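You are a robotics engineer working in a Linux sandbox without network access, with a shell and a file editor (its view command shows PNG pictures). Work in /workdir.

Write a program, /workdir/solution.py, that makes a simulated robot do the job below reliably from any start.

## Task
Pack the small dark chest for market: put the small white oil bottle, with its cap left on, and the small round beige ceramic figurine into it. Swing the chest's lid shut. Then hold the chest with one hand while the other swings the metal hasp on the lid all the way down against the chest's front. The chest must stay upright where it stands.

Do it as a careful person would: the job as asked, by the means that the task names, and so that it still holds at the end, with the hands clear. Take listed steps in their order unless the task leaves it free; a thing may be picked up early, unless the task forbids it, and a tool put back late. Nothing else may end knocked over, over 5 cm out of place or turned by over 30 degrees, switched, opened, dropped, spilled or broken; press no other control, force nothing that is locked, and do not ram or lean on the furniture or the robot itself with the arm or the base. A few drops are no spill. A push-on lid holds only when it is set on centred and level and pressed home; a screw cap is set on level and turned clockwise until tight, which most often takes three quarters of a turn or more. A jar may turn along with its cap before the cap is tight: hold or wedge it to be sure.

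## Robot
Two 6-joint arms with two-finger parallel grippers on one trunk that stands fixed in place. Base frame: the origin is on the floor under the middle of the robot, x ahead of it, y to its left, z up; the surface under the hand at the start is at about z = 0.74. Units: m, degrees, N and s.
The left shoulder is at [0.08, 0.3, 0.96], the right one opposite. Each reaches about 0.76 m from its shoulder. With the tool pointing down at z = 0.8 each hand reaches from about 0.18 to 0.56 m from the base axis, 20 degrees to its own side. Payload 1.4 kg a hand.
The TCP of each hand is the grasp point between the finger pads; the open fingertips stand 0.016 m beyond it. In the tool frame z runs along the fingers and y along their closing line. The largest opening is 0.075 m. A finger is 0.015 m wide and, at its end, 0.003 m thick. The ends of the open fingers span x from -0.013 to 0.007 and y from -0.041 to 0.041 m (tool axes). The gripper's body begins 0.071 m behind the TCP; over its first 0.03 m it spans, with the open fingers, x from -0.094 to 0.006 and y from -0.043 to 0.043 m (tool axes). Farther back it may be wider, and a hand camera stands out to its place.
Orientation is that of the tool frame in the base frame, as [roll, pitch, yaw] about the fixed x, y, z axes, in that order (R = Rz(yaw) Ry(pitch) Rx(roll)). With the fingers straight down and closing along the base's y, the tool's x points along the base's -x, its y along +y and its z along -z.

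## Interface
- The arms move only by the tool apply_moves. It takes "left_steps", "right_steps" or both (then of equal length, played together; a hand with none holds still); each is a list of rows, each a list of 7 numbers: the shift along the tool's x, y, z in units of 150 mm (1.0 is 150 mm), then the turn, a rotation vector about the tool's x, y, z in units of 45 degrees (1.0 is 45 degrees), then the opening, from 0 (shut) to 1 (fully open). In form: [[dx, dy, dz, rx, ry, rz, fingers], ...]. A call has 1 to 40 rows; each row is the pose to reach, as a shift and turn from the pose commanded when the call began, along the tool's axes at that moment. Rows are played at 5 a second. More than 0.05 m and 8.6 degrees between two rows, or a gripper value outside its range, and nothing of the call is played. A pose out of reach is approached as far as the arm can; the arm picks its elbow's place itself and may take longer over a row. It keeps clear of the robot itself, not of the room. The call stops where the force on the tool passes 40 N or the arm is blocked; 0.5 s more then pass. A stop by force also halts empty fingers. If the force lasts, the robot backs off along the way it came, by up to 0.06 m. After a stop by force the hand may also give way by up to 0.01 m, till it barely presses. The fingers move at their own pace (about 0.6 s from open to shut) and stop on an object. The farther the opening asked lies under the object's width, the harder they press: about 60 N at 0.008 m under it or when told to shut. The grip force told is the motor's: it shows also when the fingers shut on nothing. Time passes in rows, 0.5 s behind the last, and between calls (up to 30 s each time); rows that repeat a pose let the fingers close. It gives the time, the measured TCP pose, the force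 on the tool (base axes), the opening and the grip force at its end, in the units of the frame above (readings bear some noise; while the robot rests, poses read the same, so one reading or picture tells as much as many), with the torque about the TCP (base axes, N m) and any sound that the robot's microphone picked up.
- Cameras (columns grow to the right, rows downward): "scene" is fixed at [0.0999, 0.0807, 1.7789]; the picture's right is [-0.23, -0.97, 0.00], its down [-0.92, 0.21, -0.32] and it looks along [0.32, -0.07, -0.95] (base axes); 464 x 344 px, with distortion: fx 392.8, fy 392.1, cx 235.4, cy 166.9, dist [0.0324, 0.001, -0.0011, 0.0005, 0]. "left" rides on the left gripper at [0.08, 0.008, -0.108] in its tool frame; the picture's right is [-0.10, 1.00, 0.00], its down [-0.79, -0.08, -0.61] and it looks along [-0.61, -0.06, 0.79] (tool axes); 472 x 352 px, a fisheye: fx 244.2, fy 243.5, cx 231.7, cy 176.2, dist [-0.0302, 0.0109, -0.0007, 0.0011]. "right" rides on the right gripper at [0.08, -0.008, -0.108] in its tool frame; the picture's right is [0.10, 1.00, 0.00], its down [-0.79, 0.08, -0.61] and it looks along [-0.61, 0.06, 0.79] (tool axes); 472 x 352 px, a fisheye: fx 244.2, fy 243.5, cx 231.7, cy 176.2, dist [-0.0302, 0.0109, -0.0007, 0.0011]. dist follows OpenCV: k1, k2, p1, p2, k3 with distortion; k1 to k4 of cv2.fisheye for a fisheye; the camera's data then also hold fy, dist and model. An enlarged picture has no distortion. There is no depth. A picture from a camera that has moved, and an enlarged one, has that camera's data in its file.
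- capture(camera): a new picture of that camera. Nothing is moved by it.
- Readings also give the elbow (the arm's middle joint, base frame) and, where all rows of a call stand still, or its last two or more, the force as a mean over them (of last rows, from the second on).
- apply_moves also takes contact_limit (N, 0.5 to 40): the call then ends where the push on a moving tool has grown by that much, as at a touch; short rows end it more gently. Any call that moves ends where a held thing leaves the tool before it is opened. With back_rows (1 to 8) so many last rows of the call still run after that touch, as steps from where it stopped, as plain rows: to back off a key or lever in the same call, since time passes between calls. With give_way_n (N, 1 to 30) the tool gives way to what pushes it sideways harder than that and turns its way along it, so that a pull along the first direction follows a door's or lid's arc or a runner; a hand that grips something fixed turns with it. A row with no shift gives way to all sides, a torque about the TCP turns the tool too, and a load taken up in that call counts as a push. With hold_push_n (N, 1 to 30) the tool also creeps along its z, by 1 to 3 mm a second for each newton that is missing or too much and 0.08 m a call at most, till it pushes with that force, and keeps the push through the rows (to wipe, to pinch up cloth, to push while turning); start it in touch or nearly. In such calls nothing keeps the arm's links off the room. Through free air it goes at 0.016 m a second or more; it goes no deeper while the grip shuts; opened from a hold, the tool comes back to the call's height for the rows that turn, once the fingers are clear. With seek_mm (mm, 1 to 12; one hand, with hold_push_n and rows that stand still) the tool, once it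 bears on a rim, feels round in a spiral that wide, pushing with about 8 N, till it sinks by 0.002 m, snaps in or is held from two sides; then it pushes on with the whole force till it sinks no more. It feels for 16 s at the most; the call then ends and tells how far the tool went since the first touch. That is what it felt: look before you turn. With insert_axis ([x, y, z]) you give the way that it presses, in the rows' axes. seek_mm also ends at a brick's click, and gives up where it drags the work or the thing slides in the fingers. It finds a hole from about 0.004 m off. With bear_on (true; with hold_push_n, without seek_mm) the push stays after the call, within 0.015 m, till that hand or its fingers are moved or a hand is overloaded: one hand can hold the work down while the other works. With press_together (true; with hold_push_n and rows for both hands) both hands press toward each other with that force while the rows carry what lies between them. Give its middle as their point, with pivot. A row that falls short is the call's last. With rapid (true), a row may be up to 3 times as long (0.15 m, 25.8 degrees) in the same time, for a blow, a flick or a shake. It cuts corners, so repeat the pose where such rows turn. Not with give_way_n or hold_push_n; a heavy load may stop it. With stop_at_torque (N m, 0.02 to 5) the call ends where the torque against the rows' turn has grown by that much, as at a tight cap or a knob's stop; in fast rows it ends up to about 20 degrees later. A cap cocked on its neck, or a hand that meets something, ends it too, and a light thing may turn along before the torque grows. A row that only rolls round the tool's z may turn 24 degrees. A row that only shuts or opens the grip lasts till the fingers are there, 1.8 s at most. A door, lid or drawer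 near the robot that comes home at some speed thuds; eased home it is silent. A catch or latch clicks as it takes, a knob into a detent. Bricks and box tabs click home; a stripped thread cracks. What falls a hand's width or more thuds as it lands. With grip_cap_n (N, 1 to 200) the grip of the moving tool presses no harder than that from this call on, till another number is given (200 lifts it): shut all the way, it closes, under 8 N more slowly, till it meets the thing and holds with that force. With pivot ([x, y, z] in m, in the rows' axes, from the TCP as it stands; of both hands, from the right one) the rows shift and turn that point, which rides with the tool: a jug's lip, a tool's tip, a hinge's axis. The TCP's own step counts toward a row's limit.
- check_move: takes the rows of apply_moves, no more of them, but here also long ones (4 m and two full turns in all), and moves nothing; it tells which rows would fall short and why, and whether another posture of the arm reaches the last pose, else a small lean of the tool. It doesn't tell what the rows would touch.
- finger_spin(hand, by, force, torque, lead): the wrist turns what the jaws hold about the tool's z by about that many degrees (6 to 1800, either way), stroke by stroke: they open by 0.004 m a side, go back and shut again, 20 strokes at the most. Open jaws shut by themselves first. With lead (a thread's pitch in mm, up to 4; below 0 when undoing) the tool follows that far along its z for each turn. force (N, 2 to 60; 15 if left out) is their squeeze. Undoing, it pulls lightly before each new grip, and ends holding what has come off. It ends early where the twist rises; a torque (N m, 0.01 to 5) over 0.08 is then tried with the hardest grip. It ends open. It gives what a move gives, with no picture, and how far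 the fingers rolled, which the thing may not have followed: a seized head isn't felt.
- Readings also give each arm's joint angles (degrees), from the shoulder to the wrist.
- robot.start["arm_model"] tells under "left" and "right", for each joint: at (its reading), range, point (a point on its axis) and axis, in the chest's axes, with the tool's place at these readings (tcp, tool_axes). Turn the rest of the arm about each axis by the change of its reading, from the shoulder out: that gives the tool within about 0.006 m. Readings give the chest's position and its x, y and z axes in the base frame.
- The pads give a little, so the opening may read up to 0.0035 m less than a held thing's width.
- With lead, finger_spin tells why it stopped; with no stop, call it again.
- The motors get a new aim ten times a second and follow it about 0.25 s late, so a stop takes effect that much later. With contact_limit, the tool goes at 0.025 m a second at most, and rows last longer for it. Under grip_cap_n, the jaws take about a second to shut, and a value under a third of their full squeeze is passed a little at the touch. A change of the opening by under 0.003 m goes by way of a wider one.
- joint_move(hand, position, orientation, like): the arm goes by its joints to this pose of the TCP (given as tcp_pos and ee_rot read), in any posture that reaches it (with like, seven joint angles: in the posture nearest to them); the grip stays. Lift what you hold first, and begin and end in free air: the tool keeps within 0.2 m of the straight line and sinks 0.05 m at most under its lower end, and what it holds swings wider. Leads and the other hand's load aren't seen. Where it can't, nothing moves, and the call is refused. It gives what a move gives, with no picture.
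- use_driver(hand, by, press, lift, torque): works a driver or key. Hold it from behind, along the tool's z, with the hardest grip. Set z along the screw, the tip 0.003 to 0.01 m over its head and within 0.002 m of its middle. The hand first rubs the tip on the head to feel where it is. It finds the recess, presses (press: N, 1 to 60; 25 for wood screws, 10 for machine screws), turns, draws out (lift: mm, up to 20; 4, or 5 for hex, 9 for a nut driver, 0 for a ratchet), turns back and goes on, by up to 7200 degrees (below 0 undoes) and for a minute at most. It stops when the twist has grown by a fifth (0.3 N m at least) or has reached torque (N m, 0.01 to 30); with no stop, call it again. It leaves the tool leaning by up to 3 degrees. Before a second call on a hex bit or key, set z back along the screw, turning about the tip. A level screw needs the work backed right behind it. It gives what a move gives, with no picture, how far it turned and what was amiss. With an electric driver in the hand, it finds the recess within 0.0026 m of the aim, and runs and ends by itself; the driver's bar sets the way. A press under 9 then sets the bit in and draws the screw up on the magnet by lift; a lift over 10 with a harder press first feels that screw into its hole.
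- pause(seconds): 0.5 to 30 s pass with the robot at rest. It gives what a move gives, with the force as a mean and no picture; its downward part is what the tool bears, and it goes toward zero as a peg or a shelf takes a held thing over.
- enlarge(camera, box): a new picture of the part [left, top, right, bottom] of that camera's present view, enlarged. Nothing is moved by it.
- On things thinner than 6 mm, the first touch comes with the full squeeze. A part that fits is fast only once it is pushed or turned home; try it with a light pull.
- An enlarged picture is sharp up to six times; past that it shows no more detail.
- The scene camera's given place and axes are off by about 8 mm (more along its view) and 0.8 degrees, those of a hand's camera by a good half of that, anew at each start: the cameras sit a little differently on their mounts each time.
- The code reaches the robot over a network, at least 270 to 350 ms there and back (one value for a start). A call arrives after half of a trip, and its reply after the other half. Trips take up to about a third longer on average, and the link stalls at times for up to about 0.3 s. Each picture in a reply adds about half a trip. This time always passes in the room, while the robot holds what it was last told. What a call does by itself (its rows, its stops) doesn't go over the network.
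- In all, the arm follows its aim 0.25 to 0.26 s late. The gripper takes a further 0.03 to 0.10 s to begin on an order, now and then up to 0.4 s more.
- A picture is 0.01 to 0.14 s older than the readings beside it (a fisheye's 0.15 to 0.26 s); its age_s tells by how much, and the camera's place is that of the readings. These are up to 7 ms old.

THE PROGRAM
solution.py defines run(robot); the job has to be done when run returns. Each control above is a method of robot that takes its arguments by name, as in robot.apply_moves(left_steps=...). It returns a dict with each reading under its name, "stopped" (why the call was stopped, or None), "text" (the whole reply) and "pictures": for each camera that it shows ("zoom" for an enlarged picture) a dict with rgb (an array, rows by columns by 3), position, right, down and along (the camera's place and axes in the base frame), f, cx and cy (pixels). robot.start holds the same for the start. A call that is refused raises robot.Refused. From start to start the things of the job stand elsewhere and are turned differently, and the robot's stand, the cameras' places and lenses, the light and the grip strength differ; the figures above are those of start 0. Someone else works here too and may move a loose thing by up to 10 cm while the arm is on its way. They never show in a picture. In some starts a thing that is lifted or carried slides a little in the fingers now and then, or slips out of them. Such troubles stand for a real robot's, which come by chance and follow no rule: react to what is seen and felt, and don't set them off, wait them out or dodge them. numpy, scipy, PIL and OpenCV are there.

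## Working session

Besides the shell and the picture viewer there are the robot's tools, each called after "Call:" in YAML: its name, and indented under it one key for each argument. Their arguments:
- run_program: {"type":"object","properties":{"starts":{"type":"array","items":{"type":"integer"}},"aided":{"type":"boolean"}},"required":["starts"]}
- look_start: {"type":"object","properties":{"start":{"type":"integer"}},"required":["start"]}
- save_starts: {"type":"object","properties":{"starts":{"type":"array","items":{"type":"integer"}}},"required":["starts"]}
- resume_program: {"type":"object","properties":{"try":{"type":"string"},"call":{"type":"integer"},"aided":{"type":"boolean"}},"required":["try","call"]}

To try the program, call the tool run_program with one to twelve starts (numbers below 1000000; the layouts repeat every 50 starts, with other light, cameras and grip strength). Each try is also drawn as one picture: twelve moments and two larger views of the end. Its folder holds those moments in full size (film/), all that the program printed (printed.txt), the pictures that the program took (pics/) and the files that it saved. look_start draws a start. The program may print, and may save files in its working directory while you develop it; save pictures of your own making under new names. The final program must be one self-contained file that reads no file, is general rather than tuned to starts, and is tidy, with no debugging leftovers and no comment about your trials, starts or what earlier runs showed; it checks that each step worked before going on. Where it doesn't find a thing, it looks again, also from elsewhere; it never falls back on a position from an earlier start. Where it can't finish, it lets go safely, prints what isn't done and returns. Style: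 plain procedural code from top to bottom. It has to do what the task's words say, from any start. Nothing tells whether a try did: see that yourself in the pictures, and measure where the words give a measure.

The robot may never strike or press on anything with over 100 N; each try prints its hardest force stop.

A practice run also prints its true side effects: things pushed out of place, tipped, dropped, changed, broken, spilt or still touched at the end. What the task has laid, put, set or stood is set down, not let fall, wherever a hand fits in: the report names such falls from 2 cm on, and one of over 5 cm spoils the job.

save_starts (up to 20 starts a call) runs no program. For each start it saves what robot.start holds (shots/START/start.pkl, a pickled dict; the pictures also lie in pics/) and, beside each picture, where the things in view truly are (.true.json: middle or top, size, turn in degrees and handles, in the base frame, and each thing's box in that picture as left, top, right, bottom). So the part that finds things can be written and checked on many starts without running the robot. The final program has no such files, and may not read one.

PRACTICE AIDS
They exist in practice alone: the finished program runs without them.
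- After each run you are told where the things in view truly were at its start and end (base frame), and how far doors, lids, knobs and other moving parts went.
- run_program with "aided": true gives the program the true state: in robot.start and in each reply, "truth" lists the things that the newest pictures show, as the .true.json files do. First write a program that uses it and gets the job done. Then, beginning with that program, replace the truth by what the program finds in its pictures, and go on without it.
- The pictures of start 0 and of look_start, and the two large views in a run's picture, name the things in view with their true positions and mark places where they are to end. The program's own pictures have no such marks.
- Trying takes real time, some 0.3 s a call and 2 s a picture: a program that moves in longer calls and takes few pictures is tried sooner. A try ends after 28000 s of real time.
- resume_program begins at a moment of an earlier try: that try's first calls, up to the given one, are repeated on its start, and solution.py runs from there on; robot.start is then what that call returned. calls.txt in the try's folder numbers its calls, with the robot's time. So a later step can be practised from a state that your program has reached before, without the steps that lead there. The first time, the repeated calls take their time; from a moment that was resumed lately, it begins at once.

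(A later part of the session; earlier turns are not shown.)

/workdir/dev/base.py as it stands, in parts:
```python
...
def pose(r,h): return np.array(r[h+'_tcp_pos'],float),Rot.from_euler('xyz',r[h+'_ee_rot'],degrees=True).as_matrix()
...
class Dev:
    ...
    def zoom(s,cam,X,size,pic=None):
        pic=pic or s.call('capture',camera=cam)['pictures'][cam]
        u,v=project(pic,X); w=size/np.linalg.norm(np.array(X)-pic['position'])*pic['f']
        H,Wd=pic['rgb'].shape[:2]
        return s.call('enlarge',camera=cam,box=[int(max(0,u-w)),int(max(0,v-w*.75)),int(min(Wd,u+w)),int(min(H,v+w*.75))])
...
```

View /workdir/pics/a.png

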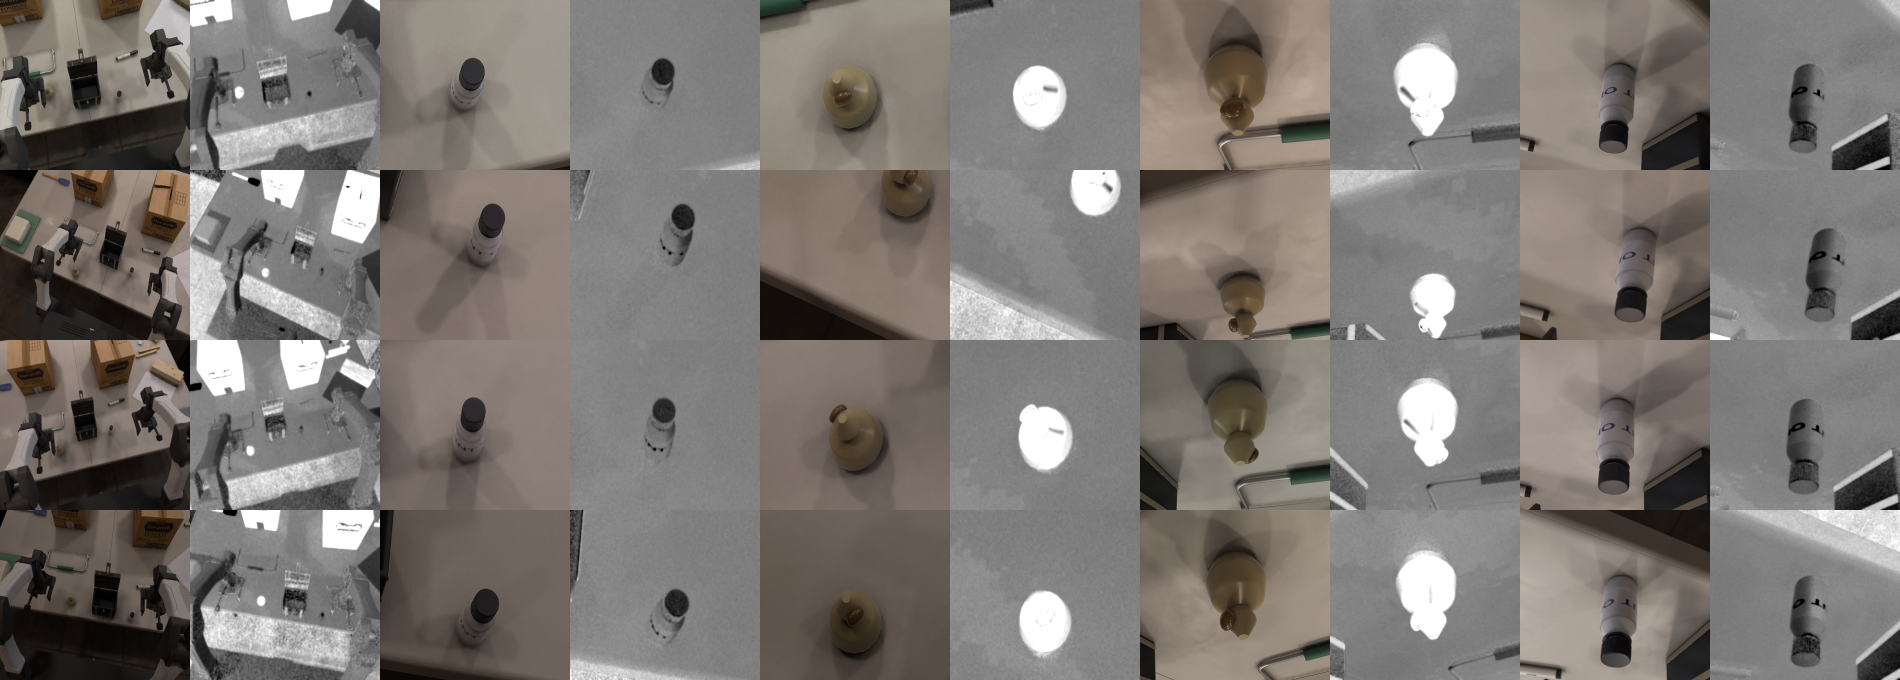

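```bash
cd /workdir; cat > dev/p1_geometry.py <<'E'
"""Pack the oil bottle and the figurine into the chest, ease the lid shut, hold the chest and swing the hasp down.

Lengths are in metres and angles in degrees. A pose is a pair (position, rotation matrix).
The chest's frame has its origin under the middle of the box, x towards its back, y to its left and z up.
"""
import cv2
import numpy as np
from scipy.spatial.transform import Rotation

SIDE = {"left": 1, "right": -1}
TABLE = 0.74
FULL_OPENING = 0.075
UP = np.array([0.0, 0.0, 1.0])

# The chest: half depth, half width, height of the rim, and the lid's section as (from the hinge, above its underside).
DEPTH, WIDTH, RIM, WALL, FLOOR = 0.05, 0.07, 0.135, 0.007, 0.008
LID_OPEN = 100.0
LID_SECTION = [(0.0, 0.0), (0.003, 0.019), (0.0097, 0.031), (0.021, 0.039), (0.035, 0.0438), (0.05, 0.045),
               (0.065, 0.0438), (0.079, 0.039), (0.0903, 0.031), (0.097, 0.019), (0.1, 0.0)]
HASP_OPEN, HASP_LENGTH, HASP_LIP, HASP_HALF_WIDTH = 120.0, 0.048, 0.012, 0.011

# The two things are round: each is a few convex parts, given as rings of (radius, height).
BOTTLE = {"name": "bottle", "radius": 0.015, "height": 0.086, "grip_height": 0.078, "grip_width": 0.024, "warmth": -1,
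          "contrast": 0.035,
          "parts": [[(0.0135, 0.0), (0.015, 0.002), (0.015, 0.052), (0.0095, 0.065)], [(0.0115, 0.066), (0.012, 0.07), (0.012, 0.085), (0.011, 0.086)]]}
FIGURINE = {"name": "figurine", "radius": 0.0275, "height": 0.075, "grip_height": 0.058, "grip_width": 0.024, "warmth": 1,
            "contrast": 0.08,
            "parts": [[(0.02, 0.0), (0.0275, 0.015), (0.024, 0.033), (0.009, 0.048)], [(0.009, 0.048), (0.012, 0.059), (0.004, 0.075)]]}


# ---------------------------------------------------------------- geometry

def turn(vector):
    """Rotation matrix of a rotation vector in degrees."""
    return Rotation.from_rotvec(np.array(vector, float), degrees=True).as_matrix()


def turn_of(matrix):
    return Rotation.from_matrix(matrix).as_rotvec(degrees=True)


def yaw(angle):
    return turn([0, 0, angle])


def heading_of(vector):
    return np.degrees(np.arctan2(vector[1], vector[0]))


def unit(vectors):
    return vectors / (np.linalg.norm(vectors, axis=-1, keepdims=True) + 1e-12)


def aim(heading, tilt, roll=0.0):
    """Tool axes with the fingers raised by tilt from straight down towards the heading."""
    return yaw(heading) @ turn([0, -tilt, 0]) @ np.diag([-1.0, 1.0, -1.0]) @ yaw(roll)


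def out_of(frame, points):
    """Points given in a frame, in the axes that the frame itself is given in."""
    return np.asarray(points, float) @ frame[1].T + frame[0]


def into(frame, points):
    return (np.asarray(points, float) - frame[0]) @ frame[1]


def lid_frame(angle):
    """The lid in the chest's frame: x towards its hinge, z out of its dome."""
    return np.array([DEPTH, 0.0, RIM + 0.001]), turn([0, angle, 0])


def hasp_frame(lid, angle):
    """The hasp in the chest's frame: it hangs along -z from its pivot, and its lip stands out along -x."""
    return out_of(lid_frame(lid), [-2 * DEPTH - 0.004, 0, 0.009]), turn([0, lid + angle, 0])


def finger_section(z):
    """Where a finger's slanted edge lies along the tool's x, and how thick the finger is, at this place along its z."""
    edge = np.interp(z, [-0.052, -0.048, -0.042, -0.03, -0.012, 0.016], [-0.094, -0.075, -0.062, -0.047, -0.031, -0.007])
    return edge, np.interp(z, [-0.058, -0.012, 0.016], [0.027, 0.009, 0.003])


def finger_points(opening, side, step=0.004):
    """Points on the surface of one finger, in the tool's frame."""
    points = []
    for z in np.arange(0.016, -0.0761, -step):
        edge, thickness = finger_section(z)
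        points += [(x, side * (opening / 2 + thickness), z) for x in np.linspace(edge, 0.006, 6)]
        points += [(x, side * opening / 2, z) for x in (edge, 0.006)]
    return np.array(points)


def palm_points():
    """Points on the gripper's body and the wrist, in the tool's frame."""
    plate = [(x, y, z) for x in np.linspace(-0.094, 0.006, 6) for y in np.linspace(-0.043, 0.043, 5) for z in (-0.071, -0.095)]
    motor = [(-0.044 + 0.032 * np.cos(a), 0.032 * np.sin(a), z) for a in np.radians(range(0, 360, 45)) for z in (-0.12, -0.15, -0.18)]
    return np.array(plate + motor)
E
cat > dev/p2_vision.py <<'E'


# ---------------------------------------------------------------- pictures and outlines

def camera_frame(picture):
    return picture["position"], np.column_stack([picture["right"], picture["down"], picture["along"]])


def project(picture, points):
    """Pixels at which points of the base frame appear."""
    x, y, z = np.moveaxis(into(camera_frame(picture), points), -1, 0)
    k = picture.get("dist")
    if picture.get("model") == "fisheye":
        off_axis = np.hypot(x, y) + 1e-12
        angle = np.arctan2(off_axis, z)
        gain = angle * np.polyval([k[3], k[2], k[1], k[0], 1], angle ** 2) / off_axis
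        x, y = x * gain, y * gain
    else:
        x, y = x / np.maximum(z, 1e-3), y / np.maximum(z, 1e-3)
        if k is not None:
            r2 = x * x + y * y
            gain = np.polyval([k[4], k[1], k[0], 1], r2)
            x, y = (x * gain + 2 * k[2] * x * y + k[3] * (r2 + 2 * x * x),
                    y * gain + 2 * k[3] * x * y + k[2] * (r2 + 2 * y * y))
    return np.stack([picture["cx"] + picture["f"] * x, picture["cy"] + picture.get("fy", picture["f"]) * y], -1)


def sight_line(picture, pixel):
    """Direction in the base frame along which a pixel looks."""
    lens = np.array([[picture["f"], 0, picture["cx"]], [0, picture.get("fy", picture["f"]), picture["cy"]], [0, 0, 1]])
    undistort = cv2.fisheye.undistortPoints if picture.get("model") == "fisheye" else cv2.undistortPoints
    x, y = undistort(np.array([[pixel]], float), lens, np.array(picture.get("dist", np.zeros(4)), float))[0, 0]
    return unit(camera_frame(picture)[1] @ [x, y, 1.0])


def lightness(picture):
    """Brightness on a scale on which a step of 1 is a clear edge in any light."""
    grey = cv2.GaussianBlur(picture["rgb"].astype(np.float32).mean(2), (0, 0), 0.7)
    return 9 * np.sqrt((grey + 3) / np.percentile(grey, 85)).astype(np.float32)


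def unlike(picture, thing):
    """How little each pixel has of the thing's tint, whatever the shade: the figurine is yellower than the table, the bottle bluer."""
    red, green, blue = np.moveaxis(np.log(cv2.GaussianBlur(picture["rgb"].astype(np.float32), (0, 0), 1.0) + 10), -1, 0)
    return (blue - (red + green) / 2) * np.float32(thing["warmth"] / thing["contrast"])


def sample(image, pixels):
    pixels = np.asarray(pixels, np.float32)
    return cv2.remap(image, pixels[..., 0], pixels[..., 1], cv2.INTER_LINEAR, borderMode=cv2.BORDER_REPLICATE)


def edge_points(start, end, bright, step):
    """Rows of (point, direction along the edge, direction to its bright side) for a straight edge."""
    start, end = np.asarray(start, float), np.asarray(end, float)
    count = max(1, round(np.linalg.norm(end - start) / step))
    return [(start + (end - start) * (i + 0.5) / count, unit(end - start), bright) for i in range(count)]


def silhouette(parts, eye, step):
    """The outline that convex parts, given by their corners, show together to an eye; it is dark on the inside."""
    view = unit(np.vstack(parts).mean(0) - eye)
    across = unit(np.cross(view, [0.13, 0.27, 0.95]))

    def flat(points):
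        rays = points - eye
        return (1000 * rays @ np.column_stack([across, np.cross(view, across)]) / np.maximum(rays @ view, 1e-3)[:, None]).astype(np.float32)

    rims = [part[cv2.convexHull(flat(part), returnPoints=False)[:, 0]] for part in parts]
    outline = []
    for rim in rims:
        rows = []
        for start, end in zip(rim, np.roll(rim, -1, 0)):
            outward = unit(np.cross(end - start, start - eye))
            rows += edge_points(start, end, outward * np.sign(outward @ (start - rim.mean(0))), step)
        rows = np.array(rows)
        for other in (flat(other) for other in rims if other is not rim):
            rows = rows[[cv2.pointPolygonTest(other, (float(x), float(y)), False) < 0 for x, y in flat(rows[:, 0])]]
        outline.append(rows)
    return np.concatenate(outline)


def chest_outline(eye, lid):
    """The dark chest's silhouette and the edges of the pale straps on those walls that face the eye."""
    box = np.array([(x * (DEPTH - dx), y * (WIDTH - dy), RIM / 2 + z * (RIM / 2 - dz))
                    for x in (-1, 1) for y in (-1, 1) for z in (-1, 1) for dx, dy, dz in 0.0012 * (1 - np.eye(3))])
    dome = out_of(lid_frame(lid), [(-along, y, up) for along, up in LID_SECTION for y in (-WIDTH, WIDTH)])
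    rows = list(silhouette([box, dome], eye, 0.007))
    front = -DEPTH - 0.001
    if eye[0] < front - 0.1 * np.linalg.norm(eye):
        for y, bright in ((-0.0508, 1), (-0.0402, -1), (0.0402, 1), (0.0508, -1)):
            rows += edge_points((front, y, 0.004), (front, y, 0.13), (0, bright, 0), 0.01)
    wall = np.sign(eye[1]) * (WIDTH + 0.001)
    if abs(eye[1]) > WIDTH + 0.2 * np.linalg.norm(eye):
        for z, bright in ((0.012, -1), (0.0625, 1), (0.0725, -1), (0.123, 1)):
            rows += edge_points((-0.045, wall, z), (0.045, wall, z), (0, 0, bright), 0.01)
    return np.array(rows)


def thing_parts(thing):
    angles = np.radians(range(0, 360, 15))
    return [np.array([(r * np.cos(a), r * np.sin(a), z) for r, z in rings for a in angles]) for rings in thing["parts"]]


def thing_outline(eye, thing):
    return silhouette(thing_parts(thing), eye, 0.003)


def hand_mask(picture, tool, opening):
    """True where a hand's own fingers and body fill its camera's picture."""
    mask = np.zeros(picture["rgb"].shape[:2], np.uint8)
    for points in (finger_points(opening, 1), finger_points(opening, -1), palm_points()):
        pixels = np.clip(project(picture, out_of(tool, points)), -5000, 5000)
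        cv2.fillConvexPoly(mask, cv2.convexHull(pixels.astype(np.int32)), 1)
    margin = 2 * int(0.02 * picture["f"]) + 1
    return cv2.dilate(mask, np.ones((margin, margin), np.uint8)) > 0


def draw_outline(picture, outline, pose, hidden):
    """Points of an outline that the picture can show at this pose, their pixels, and unit steps to their bright side."""
    rows = outline(into(pose, picture["position"]))
    pixels, along, bright = (project(picture, out_of(pose, rows[:, 0] + shift)) for shift in (0, 1e-4 * rows[:, 1], 1e-4 * rows[:, 2]))
    normals = unit((along - pixels) @ [[0, 1], [-1, 0]])
    normals *= np.sign(np.sum(normals * (bright - pixels), 1))[:, None]
    height, width = picture["rgb"].shape[:2]
    keep = np.all((pixels > 3) & (pixels < [width - 4, height - 4]), 1)
    if hidden is not None:
        keep[keep] = ~hidden[pixels[keep, 1].astype(int), pixels[keep, 0].astype(int)]
    return rows[keep, 0], pixels[keep], normals[keep]


def search(picture, image, outline, guesses, span, stride, hidden=None):
    """Slide each guess's outline over the picture by up to span pixels; gives the poses where it lies best, best first."""
    soft = cv2.GaussianBlur(image, (0, 0), 0.6 * stride)
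    slope = [np.pad(cv2.Sobel(soft, cv2.CV_32F, dx, 1 - dx) * (stride / 4) * (1 if hidden is None else ~hidden), span + 1) for dx in (1, 0)]
    steps = np.arange(-span, span + 1, stride)
    shifts = np.stack(np.meshgrid(steps, steps), -1).reshape(-1, 2)
    found = []
    for guess in guesses:
        _, pixels, normals = draw_outline(picture, outline, guess, None)
        if len(pixels) < 12:
            continue
        columns, rows = np.moveaxis(np.round(pixels).astype(int) + span + 1 + shifts[:, None], -1, 0)
        scores = np.clip(slope[0][rows, columns] * normals[:, 0] + slope[1][rows, columns] * normals[:, 1], -0.3, 1).sum(1)
        scores /= np.sqrt(len(pixels))
        middle = pixels.mean(0)
        swing = turn(np.degrees(np.cross(sight_line(picture, middle), sight_line(picture, middle + shifts[scores.argmax()]))))
        found.append((scores.max(), (picture["position"] + swing @ (guess[0] - picture["position"]), swing @ guess[1]), guess))
    return [(pose, guess) for _, pose, guess in sorted(found, key=lambda item: -item[0])]


def fit(picture, image, outline, pose, guess, pivot, shift_spread, turn_spread, reach, hidden=None):
    """Pull an outline onto the picture's edges, within reach pixels.

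    The result may differ from the guess by about the given shift and the given turn round the pivot.
    Gives the pose, the share of the outline that lies on an edge, and the number of its points that do.
    """
    spread = np.concatenate([np.broadcast_to(shift_spread, 3), np.broadcast_to(turn_spread, 3)]).astype(float)

    def moved(change):
        swing = turn(change[3:])
        return pivot + swing @ (guess[0] - pivot) + change[:3], swing @ guess[1]

    change = np.concatenate([np.zeros(3), turn_of(pose[1] @ guess[1].T)])
    change[:3] = pose[0] - moved(change)[0]
    for limit in np.maximum(reach * np.array([1, 1, 0.7, 0.5, 0.35, 0.25, 0.25]), 2.5):
        points, pixels, normals = draw_outline(picture, outline, moved(change), hidden)
        if len(points) < 12:
            return moved(change), 0.0, 0
        offsets = np.arange(-limit - 1.5, limit + 1.6, 0.5)
        profiles = sample(image, pixels[:, None] + offsets[:, None] * normals[:, None])
        steps, offsets = profiles[:, 6:] - profiles[:, :-6], offsets[3:-3]
        peak = (np.minimum(steps, 1 + 0.2 * steps) * np.exp(-0.5 * (offsets / limit) ** 2)).argmax(1)
        height = steps[np.arange(len(peak)), peak]
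        crest = np.maximum(steps - 0.6 * height[:, None], 0) * (abs(offsets - offsets[peak, None]) <= 2) + 1e-9
        misses = crest @ offsets / crest.sum(1)
        strength = np.clip(1.5 * height - 0.4, 0, 1)
        slopes = np.column_stack([np.sum((project(picture, out_of(moved(change + nudge), points)) - pixels) * normals, 1)
                                  for nudge in np.diag(spread * 1e-3)]) * 1e3
        update = np.zeros(6)
        for _ in range(4):
            weights = strength / (1 + ((misses - slopes @ update) / (0.3 * limit)) ** 2) / (0.5 * limit) ** 2
            update = np.linalg.solve(slopes.T * weights @ slopes + np.eye(6), slopes.T * weights @ misses - change / spread)
        change = change + update * spread
    hits = (abs(misses - slopes @ update) < max(1.0, 0.3 * limit)) * strength
    return moved(change), hits.mean(), hits.sum()
E
cat > v1.py <<'E'
import pickle,json,glob,time,sys
import numpy as np
np.set_printoptions(suppress=True,linewidth=170)
exec(open('dev/p1_geometry.py').read()+open('dev/p2_vision.py').read())
def truthS(s):
    T={}
    for c in ['scene','left','right']:
        for t in json.load(open(f'shots/{s}/pics/000_{c}.true.json'))['things']: T.setdefault(t['name'],t)
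    return T
def true_chest(T):
    c=T['small dark chest']; R=yaw(c['yaw']+90)
    return np.array([*c['centre'][:2],0.74])+R@[0.006,0,0],R
def pose_of(r,h): return np.array(r[h+'_tcp_pos'],float),Rotation.from_euler('xyz',r[h+'_ee_rot'],degrees=True).as_matrix()
def overlay(pic,outline,pose,hidden=None,s=2,g=.7,im=None,col=(0,255,0)):
    if im is None:
        im=(255*(pic['rgb']/255.)**g).astype('uint8')
        if hidden is not None: im[hidden,0]=np.minimum(255,im[hidden,0].astype(int)+40)
        im=cv2.resize(im,None,fx=s,fy=s,interpolation=cv2.INTER_CUBIC)
    _,px,n=draw_outline(pic,outline,pose,hidden)
    for p in px: cv2.circle(im,tuple(np.round(((p+.5)*s-.5)*8).astype(int)),9,col,-1,cv2.LINE_AA,3)
    return im
def sheet(ims,out,cols):
    h=max(i.shape[0] for i in ims);w=max(i.shape[1] for i in ims)
    M=np.zeros((h*((len(ims)+cols-1)//cols),w*cols,3),'uint8')
    for k,i in enumerate(ims): M[k//cols*h:k//cols*h+i.shape[0],k%cols*w:k%cols*w+i.shape[1]]=i
    cv2.imwrite(out,M[...,::-1])
E
cat > t1.py <<'E'
from v1 import *
out=lambda e:chest_outline(e,100)
ims=[];data={}
for f in sorted(glob.glob('runs/010*/log.pkl')):
    log=pickle.load(open(f,'rb')); C=true_chest({t['name']:t for t in log[0][2]['truth']})
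    for i,(n,k,r) in enumerate(log):
        if n=='apply_moves': last=r
        if n=='capture':
            h=k['camera']; pic=r['pictures'][h]; tool=pose_of(last,h)
            hid=hand_mask(pic,tool,last[h+'_opening']); img=lightness(pic); eye=pic['position']
            t0=time.time()
            gs=[]
            for ro in(-4,0,4):
                S=turn(ro*unit(C[0]+[0,0,.1]-eye)); gs.append((eye+S@(C[0]-eye),S@C[1]))
            res=[fit(pic,img,out,p,C,tool[0],.012,4,8,hid) for p,g in search(pic,img,out,gs,48,3,hid)]
            if not res: continue
            P,share,cnt=max(res,key=lambda a:a[2])
            tp=out_of(C,into(P,tool[0])); dR=C[1]@P[1].T
            data.setdefault((f,h),[]).append((i,tool,P,C,share,cnt,last[h+'_joint angles']))
            if '_start7' in f or '_start13' in f: print(f[9:16],h[0],i,'%.2f %3d'%(share,cnt),((tp-tool[0])*1000).round(1),turn_of(dR).round(1),'tool',turn_of(tool[1].T@dR@tool[1]).round(1),np.round(last[h+'_joint angles'])[[0,1,3,4,5,6]])
            if '_start7' in f and i in(8,10,16,20,28,30): ims.append(overlay(pic,out,P,hid,s=1.35))
pickle.dump(data,open('hand_fits.pkl','wb'))
sheet(ims,'pics/a.png',3)
E
python3 t1.py
```

```text
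start13 l 8 0.74 179 [-3.7  3.4  3.6] [-0.5 -1.4 -0.4] tool [-0.6 -1.1  0.8] [ 10.  22.  84.  54.  68. -45.]
start13 l 10 0.80 205 [-4.7  3.6  3.8] [-0.2 -1.  -0.9] tool [ 0.3 -0.8  1. ] [ 11.   1. 124.  10.  65. -24.]
start13 l 12 0.82 172 [-2.1 -1.1  6.5] [ 0.4  0.1 -0.6] tool [0.1 0.3 0.7] [25. 15. 92. 43. 87. -4.]
start13 l 14 0.70 120 [-3.6 -0.2  8.7] [ 0.8  0.9 -0.9] tool [0.5 1.1 0.9] [ 37.  -2. 130.  -6. 109.  11.]
start13 l 16 0.81 168 [-3.5 -2.   3. ] [-0.1  0.2 -0.9] tool [0.6 0.2 0.7] [ 38.  20.  88.  42. 111.  33.]
start13 l 18 0.73 145 [-5.  -3.4  1.4] [-0.1 -0.3 -0.8] tool [ 0.6 -0.3  0.6] [ 36.  28.  78.  44. 110.  30.]
start13 l 20 0.67  94 [-4.3 -3.4  1.4] [-0.2 -0.4 -0.8] tool [ 0.6 -0.4  0.5] [ 32.  36.  65.  48. 108.  28.]
start13 l 22 0.68 124 [-5.1 -2.4  1.8] [ 0.1  0.  -0.8] tool [0.5 0.1 0.6] [ 39.  19.  95.  28. 116.  30.]
start13 l 24 0.67  82 [-2.  -1.6  6.7] [ 0.6  0.8 -0.7] tool [0.5 0.8 0.7] [ 49.   5. 127. -19. 137.  17.]
start13 l 26 0.65  77 [-6.2  3.   7.8] [ 0.5  0.  -1.7] tool [1.6 0.3 0.7] [ 23. -10. 149. -38.  83.  -1.]
start13 l 28 0.76 164 [-5.2  2.8  3.8] [-0.1 -0.7 -0.8] tool [ 0.4 -0.7  0.8] [ 24.   6. 129.  -1.  86.  -4.]
start13 l 30 0.76 184 [-4.2  1.6  3.7] [-0.3 -1.3 -0.9] tool [-0.1 -0.9  1.3] [  7.  18. 106.  25.  56. -43.]
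start13 l 32 0.78 137 [-5.4  2.   4.2] [-0.2 -1.3 -1. ] tool [ 0.6 -0.8  1.3] [ -3.   9. 122.  -2.  33. -34.]
start13 l 34 0.68 115 [-6.1  2.1  3.3] [-0.7 -1.5 -0.6] tool [-0.7 -1.2  1.2] [ -4.   9. 123.   3.  29. -81.]
start13 l 36 0.79 149 [-5.2  4.1  4.8] [-0.4 -1.3 -1.1] tool [ 1.1 -0.3  1.4] [ -7.  20. 108.  11.  27.  -6.]
start13 l 38 0.73 180 [-3.3  2.9  4. ] [-0.5 -1.3 -0.6] tool [-0.5 -1.1  0.9] [ 10.  22.  84.  53.  67. -45.]
start13 l 41 0.80 145 [-3.6  3.3  3.3] [-0.8 -0.6 -0.9] tool [ 1.1 -0.7  0.4] [  8. -22. 140.  28.  90.  -0.]
start13 l 44 0.83 135 [-3.6  2.9  3.2] [-0.6 -0.8 -1.1] tool [ 1.  -0.9  0.6] [  8. -14. 144.  14.  90.  -0.]
start13 l 47 0.83 107 [-4.4  3.6  1.9] [-0.8 -1.3 -1.1] tool [ 1.1 -1.4  0.5] [  8.  -4. 144.   5.  90.  -0.]
start13 r 53 0.68 162 [10.  -4.3 -3. ] [-3.7 -1.5  3.4] tool [ 1.   2.4 -4.5] [ 24.  27.  76.  51.  73. -32.]
start13 r 55 0.69 173 [10.8 -7.6 -5.8] [-4.6 -1.7  1.9] tool [ 1.4  2.1 -4.6] [ 27.   8. 118.   7.  76. -11.]
start13 r 57 0.75 153 [10.6 -8.4 -1.2] [-5.3 -0.7  3.4] tool [ 2.5  2.1 -5.4] [37. 27. 75. 47. 93.  6.]
start13 r 59 0.72 130 [ 10.1 -11.2  -0.6] [-6.6 -0.4  1.4] tool [ 2.1  1.3 -6.4] [ 49.  13. 113.  -0. 119.  19.]
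start13 r 61 0.76 163 [  6.2 -10.7  -1.4] [-6.  -0.4  3.3] tool [ 3.  -0.3 -6.2] [ 48.  40.  58.  57. 115.  42.]
start13 r 63 0.69 123 [  5.8 -10.8  -2.4] [-5.8 -0.3  3. ] tool [ 3.  -0.2 -5.8] [ 45.  48.  43.  62. 114.  39.]
start13 r 65 0.72 126 [  8.3 -12.2  -1.1] [-6.4  0.1  2.3] tool [ 3.   0.2 -6.1] [ 48.  36.  69.  42. 121.  39.]
start13 r 67 0.74  93 [  9.5 -14.2   7.1] [-7.4  2.   0.8] tool [ 1.2  2.  -7.4] [ 58.  21. 105.  -8. 145.  24.]
start13 r 69 0.54  70 [  9.3 -11.5  -5. ] [-5.2 -1.5  0.1] tool [ 0.8  1.3 -5.2] [ 41.   2. 138. -39. 101.   2.]
start13 r 71 0.66 137 [ 9.5 -9.2 -3.6] [-5.3 -1.2  2.5] tool [ 1.8  1.5 -5.4] [ 39.  17. 116.   2.  96.   6.]
start13 r 73 0.67 155 [ 9.5 -3.3 -5.2] [-3.4 -2.1  2.4] tool [ 0.8  1.8 -4.2] [ 21.  22. 102.  18.  64. -29.]
start13 r 75 0.58 114 [11.7 -0.7 -6.2] [-3.2 -2.5  0.5] tool [ 0.8  1.6 -3.7] [ 14.  11. 124. -16.  47. -20.]
start13 r 77 0.49  93 [12.5 -2.  -9.7] [-2.8 -2.4  0.4] tool [ 1.5  0.6 -3.3] [  8.  19. 113.  -8.  38.  11.]
start13 r 79 0.71 134 [ 8.9  1.7 -2.2] [-2.9 -2.3  0.4] tool [-0.5  1.8 -3.2] [ 13.  11. 125. -15.  42. -63.]
start13 r 81 0.66 159 [10.4 -4.4 -3.4] [-3.6 -1.4  3.5] tool [ 0.9  2.4 -4.5] [ 24.  28.  76.  51.  73. -33.]
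start13 r 84 0.85 165 [  8.1 -11.2  -5.5] [-4.3 -0.6  2.9] tool [ 1.8  1.  -4.8] [ 21.  16. 104.  25.  90.   0.]
start13 r 87 0.80 128 [  9.5 -10.9  -6. ] [-4.2 -0.5  3.1] tool [ 1.6  1.1 -4.8] [ 22.  23. 104.  18.  90.   0.]
start13 r 90 0.78 110 [10.  -9.7 -6.4] [-4.  -0.4  3. ] tool [ 1.5  1.1 -4.7] [ 22.  30. 101.  14.  90.   0.]
start7/ l 8 0.73 185 [-8.8  3.6  6.5] [-0.4 -5.2 -2.5] tool [-2.5 -3.   4.3] [ 31.   6. 105.  42.  76. -25.]
start7/ l 10 0.79 197 [-13.6   2.9   6.7] [-0.2 -5.2 -2. ] tool [-0.8 -3.7  4. ] [ 39. -13. 137.   6.  85.  -4.]
start7/ l 12 0.85 185 [-15.3  -5.4   8.7] [-0.1 -4.  -2.5] tool [-0.4 -3.5  3.1] [48. 10. 98. 43. 99. 15.]
start7/ l 14 0.71 120 [-19.6  -6.6  11.1] [ 0.7 -2.1 -1.5] tool [ 0.7 -1.8  1.8] [ 64.   1. 124.   7. 131.  30.]
start7/ l 16 0.86 178 [-21.8 -13.7   4. ] [-0.  -3.5 -2.8] tool [ 1.6 -3.5  2.3] [ 59.  24.  82.  54. 120.  54.]
start7/ l 18 0.79 155 [-21.5 -13.4   3.1] [ 0.1 -3.9 -2.5] tool [ 1.3 -3.9  2.1] [ 55.  29.  75.  54. 118.  49.]
start7/ l 20 0.75 118 [-20.4 -13.2   3.6] [ 0.2 -3.7 -2.5] tool [ 1.3 -3.7  2.2] [ 51.  34.  67.  55. 117.  45.]
start7/ l 22 0.71 130 [-21.6 -12.2   3. ] [ 0.3 -3.2 -2.3] tool [ 1.4 -3.2  1.9] [ 60.  23.  88.  43. 127.  50.]
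start7/ l 24 0.76  92 [-22.   -7.4   9. ] [ 0.5 -0.6 -1.2] tool [ 1.  -0.6  0.8] [ 72.  13. 112.   7. 156.  40.]
start7/ l 26 0.67  63 [-21.3   2.4   9.2] [ 0.5 -3.3 -1.2] tool [ 0.8 -2.6  2.3] [ 58. -15. 153. -36. 118.   6.]
start7/ l 28 0.76 177 [-18.6  -2.2   7. ] [-0.3 -4.4 -2.4] tool [ 0.3 -4.   3.1] [ 52.   2. 134.   2. 106.  15.]
start7/ l 30 0.73 180 [-10.2   4.1   5.2] [-0.4 -5.6 -2.2] tool [-1.7 -3.2  4.8] [ 29.   2. 127.  10.  68. -23.]
start7/ l 32 0.71 122 [-11.4   5.    5.2] [ 0.4 -5.8 -1.2] tool [-0.7 -2.6  5.3] [ 19. -13. 147. -18.  52. -17.]
start7/ l 34 0.62 102 [-4.9  7.   6.9] [-0.  -5.8 -1.9] tool [-1.6 -1.9  5.6] [ 19. -13. 148. -18.  47. -59.]
start7/ l 36 0.78 145 [-14.4   3.5   3.5] [ 0.9 -6.1 -0.9] tool [ 0.3 -2.1  5.8] [ 11.  -2. 139. -15.  41.  14.]
start7/ l 38 0.74 187 [-8.7  3.4  6.4] [-0.4 -5.2 -2.5] tool [-2.4 -3.   4.4] [ 31.   6. 105.  42.  76. -26.]
start7/ l 41 0.85 174 [-12.7   2.8   7.1] [ 0.7 -5.  -2.3] tool [-0.5 -4.5  3.2] [ 19.  -1. 124.  23.  90.   0.]
start7/ l 44 0.67 133 [-11.8   0.3   7.5] [ 1.  -4.8 -2.5] tool [-0.5 -4.3  3.5] [ 19.   7. 124.  14.  90.   1.]
start7/ l 47 0.75 133 [-12.2   1.4   4.4] [-0.2 -4.8 -2.5] tool [ 0.3 -4.6  2.9] [ 19.  15. 123.   8.  90.   0.]
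start7/ r 53 0.61 137 [ 0.1 -1.9 -5.5] [-1.9  2.3  1.2] tool [-1.5  2.8 -0.6] [ 14.  -1. 111.  47.  70. -41.]
start7/ r 55 0.66 163 [ 3.1 -3.  -9.9] [-2.1  2.1  0.9] tool [-0.7  2.9 -0.6] [ 16. -24. 144.  15.  68. -19.]
start7/ r 57 0.79 154 [ 4.5 -5.  -4.5] [-3.3  2.3  1.2] tool [ 0.9  3.6 -1.9] [ 34.  -5. 114.  41.  92.   3.]
start7/ r 59 0.73 134 [ 9.  -7.1 -8.9] [-4.2  1.1  0.7] tool [ 1.3  2.1 -3.6] [ 53. -20. 143.   4. 122.  22.]
start7/ r 61 0.82 174 [ 5.3 -7.  -6.2] [-3.9  0.9  1.3] tool [ 2.4  0.9 -3.4] [ 50.   5. 107.  44. 116.  44.]
start7/ r 63 0.72 136 [ 5.  -6.5 -6.9] [-3.6  1.2  1.1] tool [ 2.3  1.2 -3. ] [ 45.  10. 101.  43. 114.  40.]
start7/ r 65 0.63  91 [ 5.4 -5.7 -7. ] [-3.5  2.   1.1] tool [ 2.3  2.  -2.9] [ 41.  16.  94.  42. 112.  36.]
start7/ r 67 0.70 127 [ 8.1 -8.5 -6.3] [-4.1  1.5  0.9] tool [ 2.3  1.4 -3.5] [ 51.   3. 112.  33. 123.  41.]
start7/ r 69 0.62  77 [11.1 -6.8 -0.3] [-5.5  1.8  1. ] tool [ 0.5  1.8 -5.6] [ 66.  -8. 136.  -3. 152.  31.]
start7/ r 71 0.48  64 [  8.7  -3.7 -11.4] [-3.6  1.8  0.9] tool [-0.5  3.4 -2.3] [ 39. -41. 164. -23.  99.   2.]
start7/ r 73 0.63 129 [ 5.2 -5.  -9.5] [-3.1  1.8  1.1] tool [ 0.5  3.1 -2.1] [ 36. -15. 149.   1.  95.   4.]
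start7/ r 75 0.62 140 [ 1.4  0.3 -8.5] [-1.2  2.2  1.3] tool [-1.8  2.1 -0. ] [  9.  -4. 132.  19.  57. -40.]
start7/ r 77 0.60 115 [ 5.2  3.4 -8.3] [-0.5  2.   0.9] tool [-1.4  1.4  1. ] [ -5. -15. 145.   2.  32. -37.]
start7/ r 79 0.60 120 [ 6.1  2.9 -5. ] [0.2 1.7 0.9] tool [-0.7  1.3  1.2] [ -9.  -1. 132.  13.  26. -12.]
start7/ r 81 0.69 125 [ 4.4  3.3 -8.9] [-1.   2.3  0.6] tool [-2.1  0.7  1.3] [ -6. -14. 144.   8.  27. -84.]
start7/ r 83 0.68 152 [-0.8 -1.9 -5.9] [-1.9  2.1  1.1] tool [-1.3  2.6 -0.5] [ 14.  -1. 112.  47.  69. -42.]
start7/ r 86 0.83 159 [ 3.2 -4.1 -8.8] [-1.4  2.4  1.2] tool [ 0.   2.6 -1.4] [ 13. -11. 133.  24.  90.   0.]
start7/ r 89 0.86 142 [ 4.1 -4.4 -9.9] [-1.   2.2  1.3] tool [-0.3  2.4 -1.3] [ 13.  -3. 135.  13.  90.   0.]
start7/ r 92 0.77 109 [  3.5  -4.8 -11.1] [-0.1  2.1  1.1] tool [-1.   2.  -0.7] [ 13.   5. 135.   5.  90.   0.]
```

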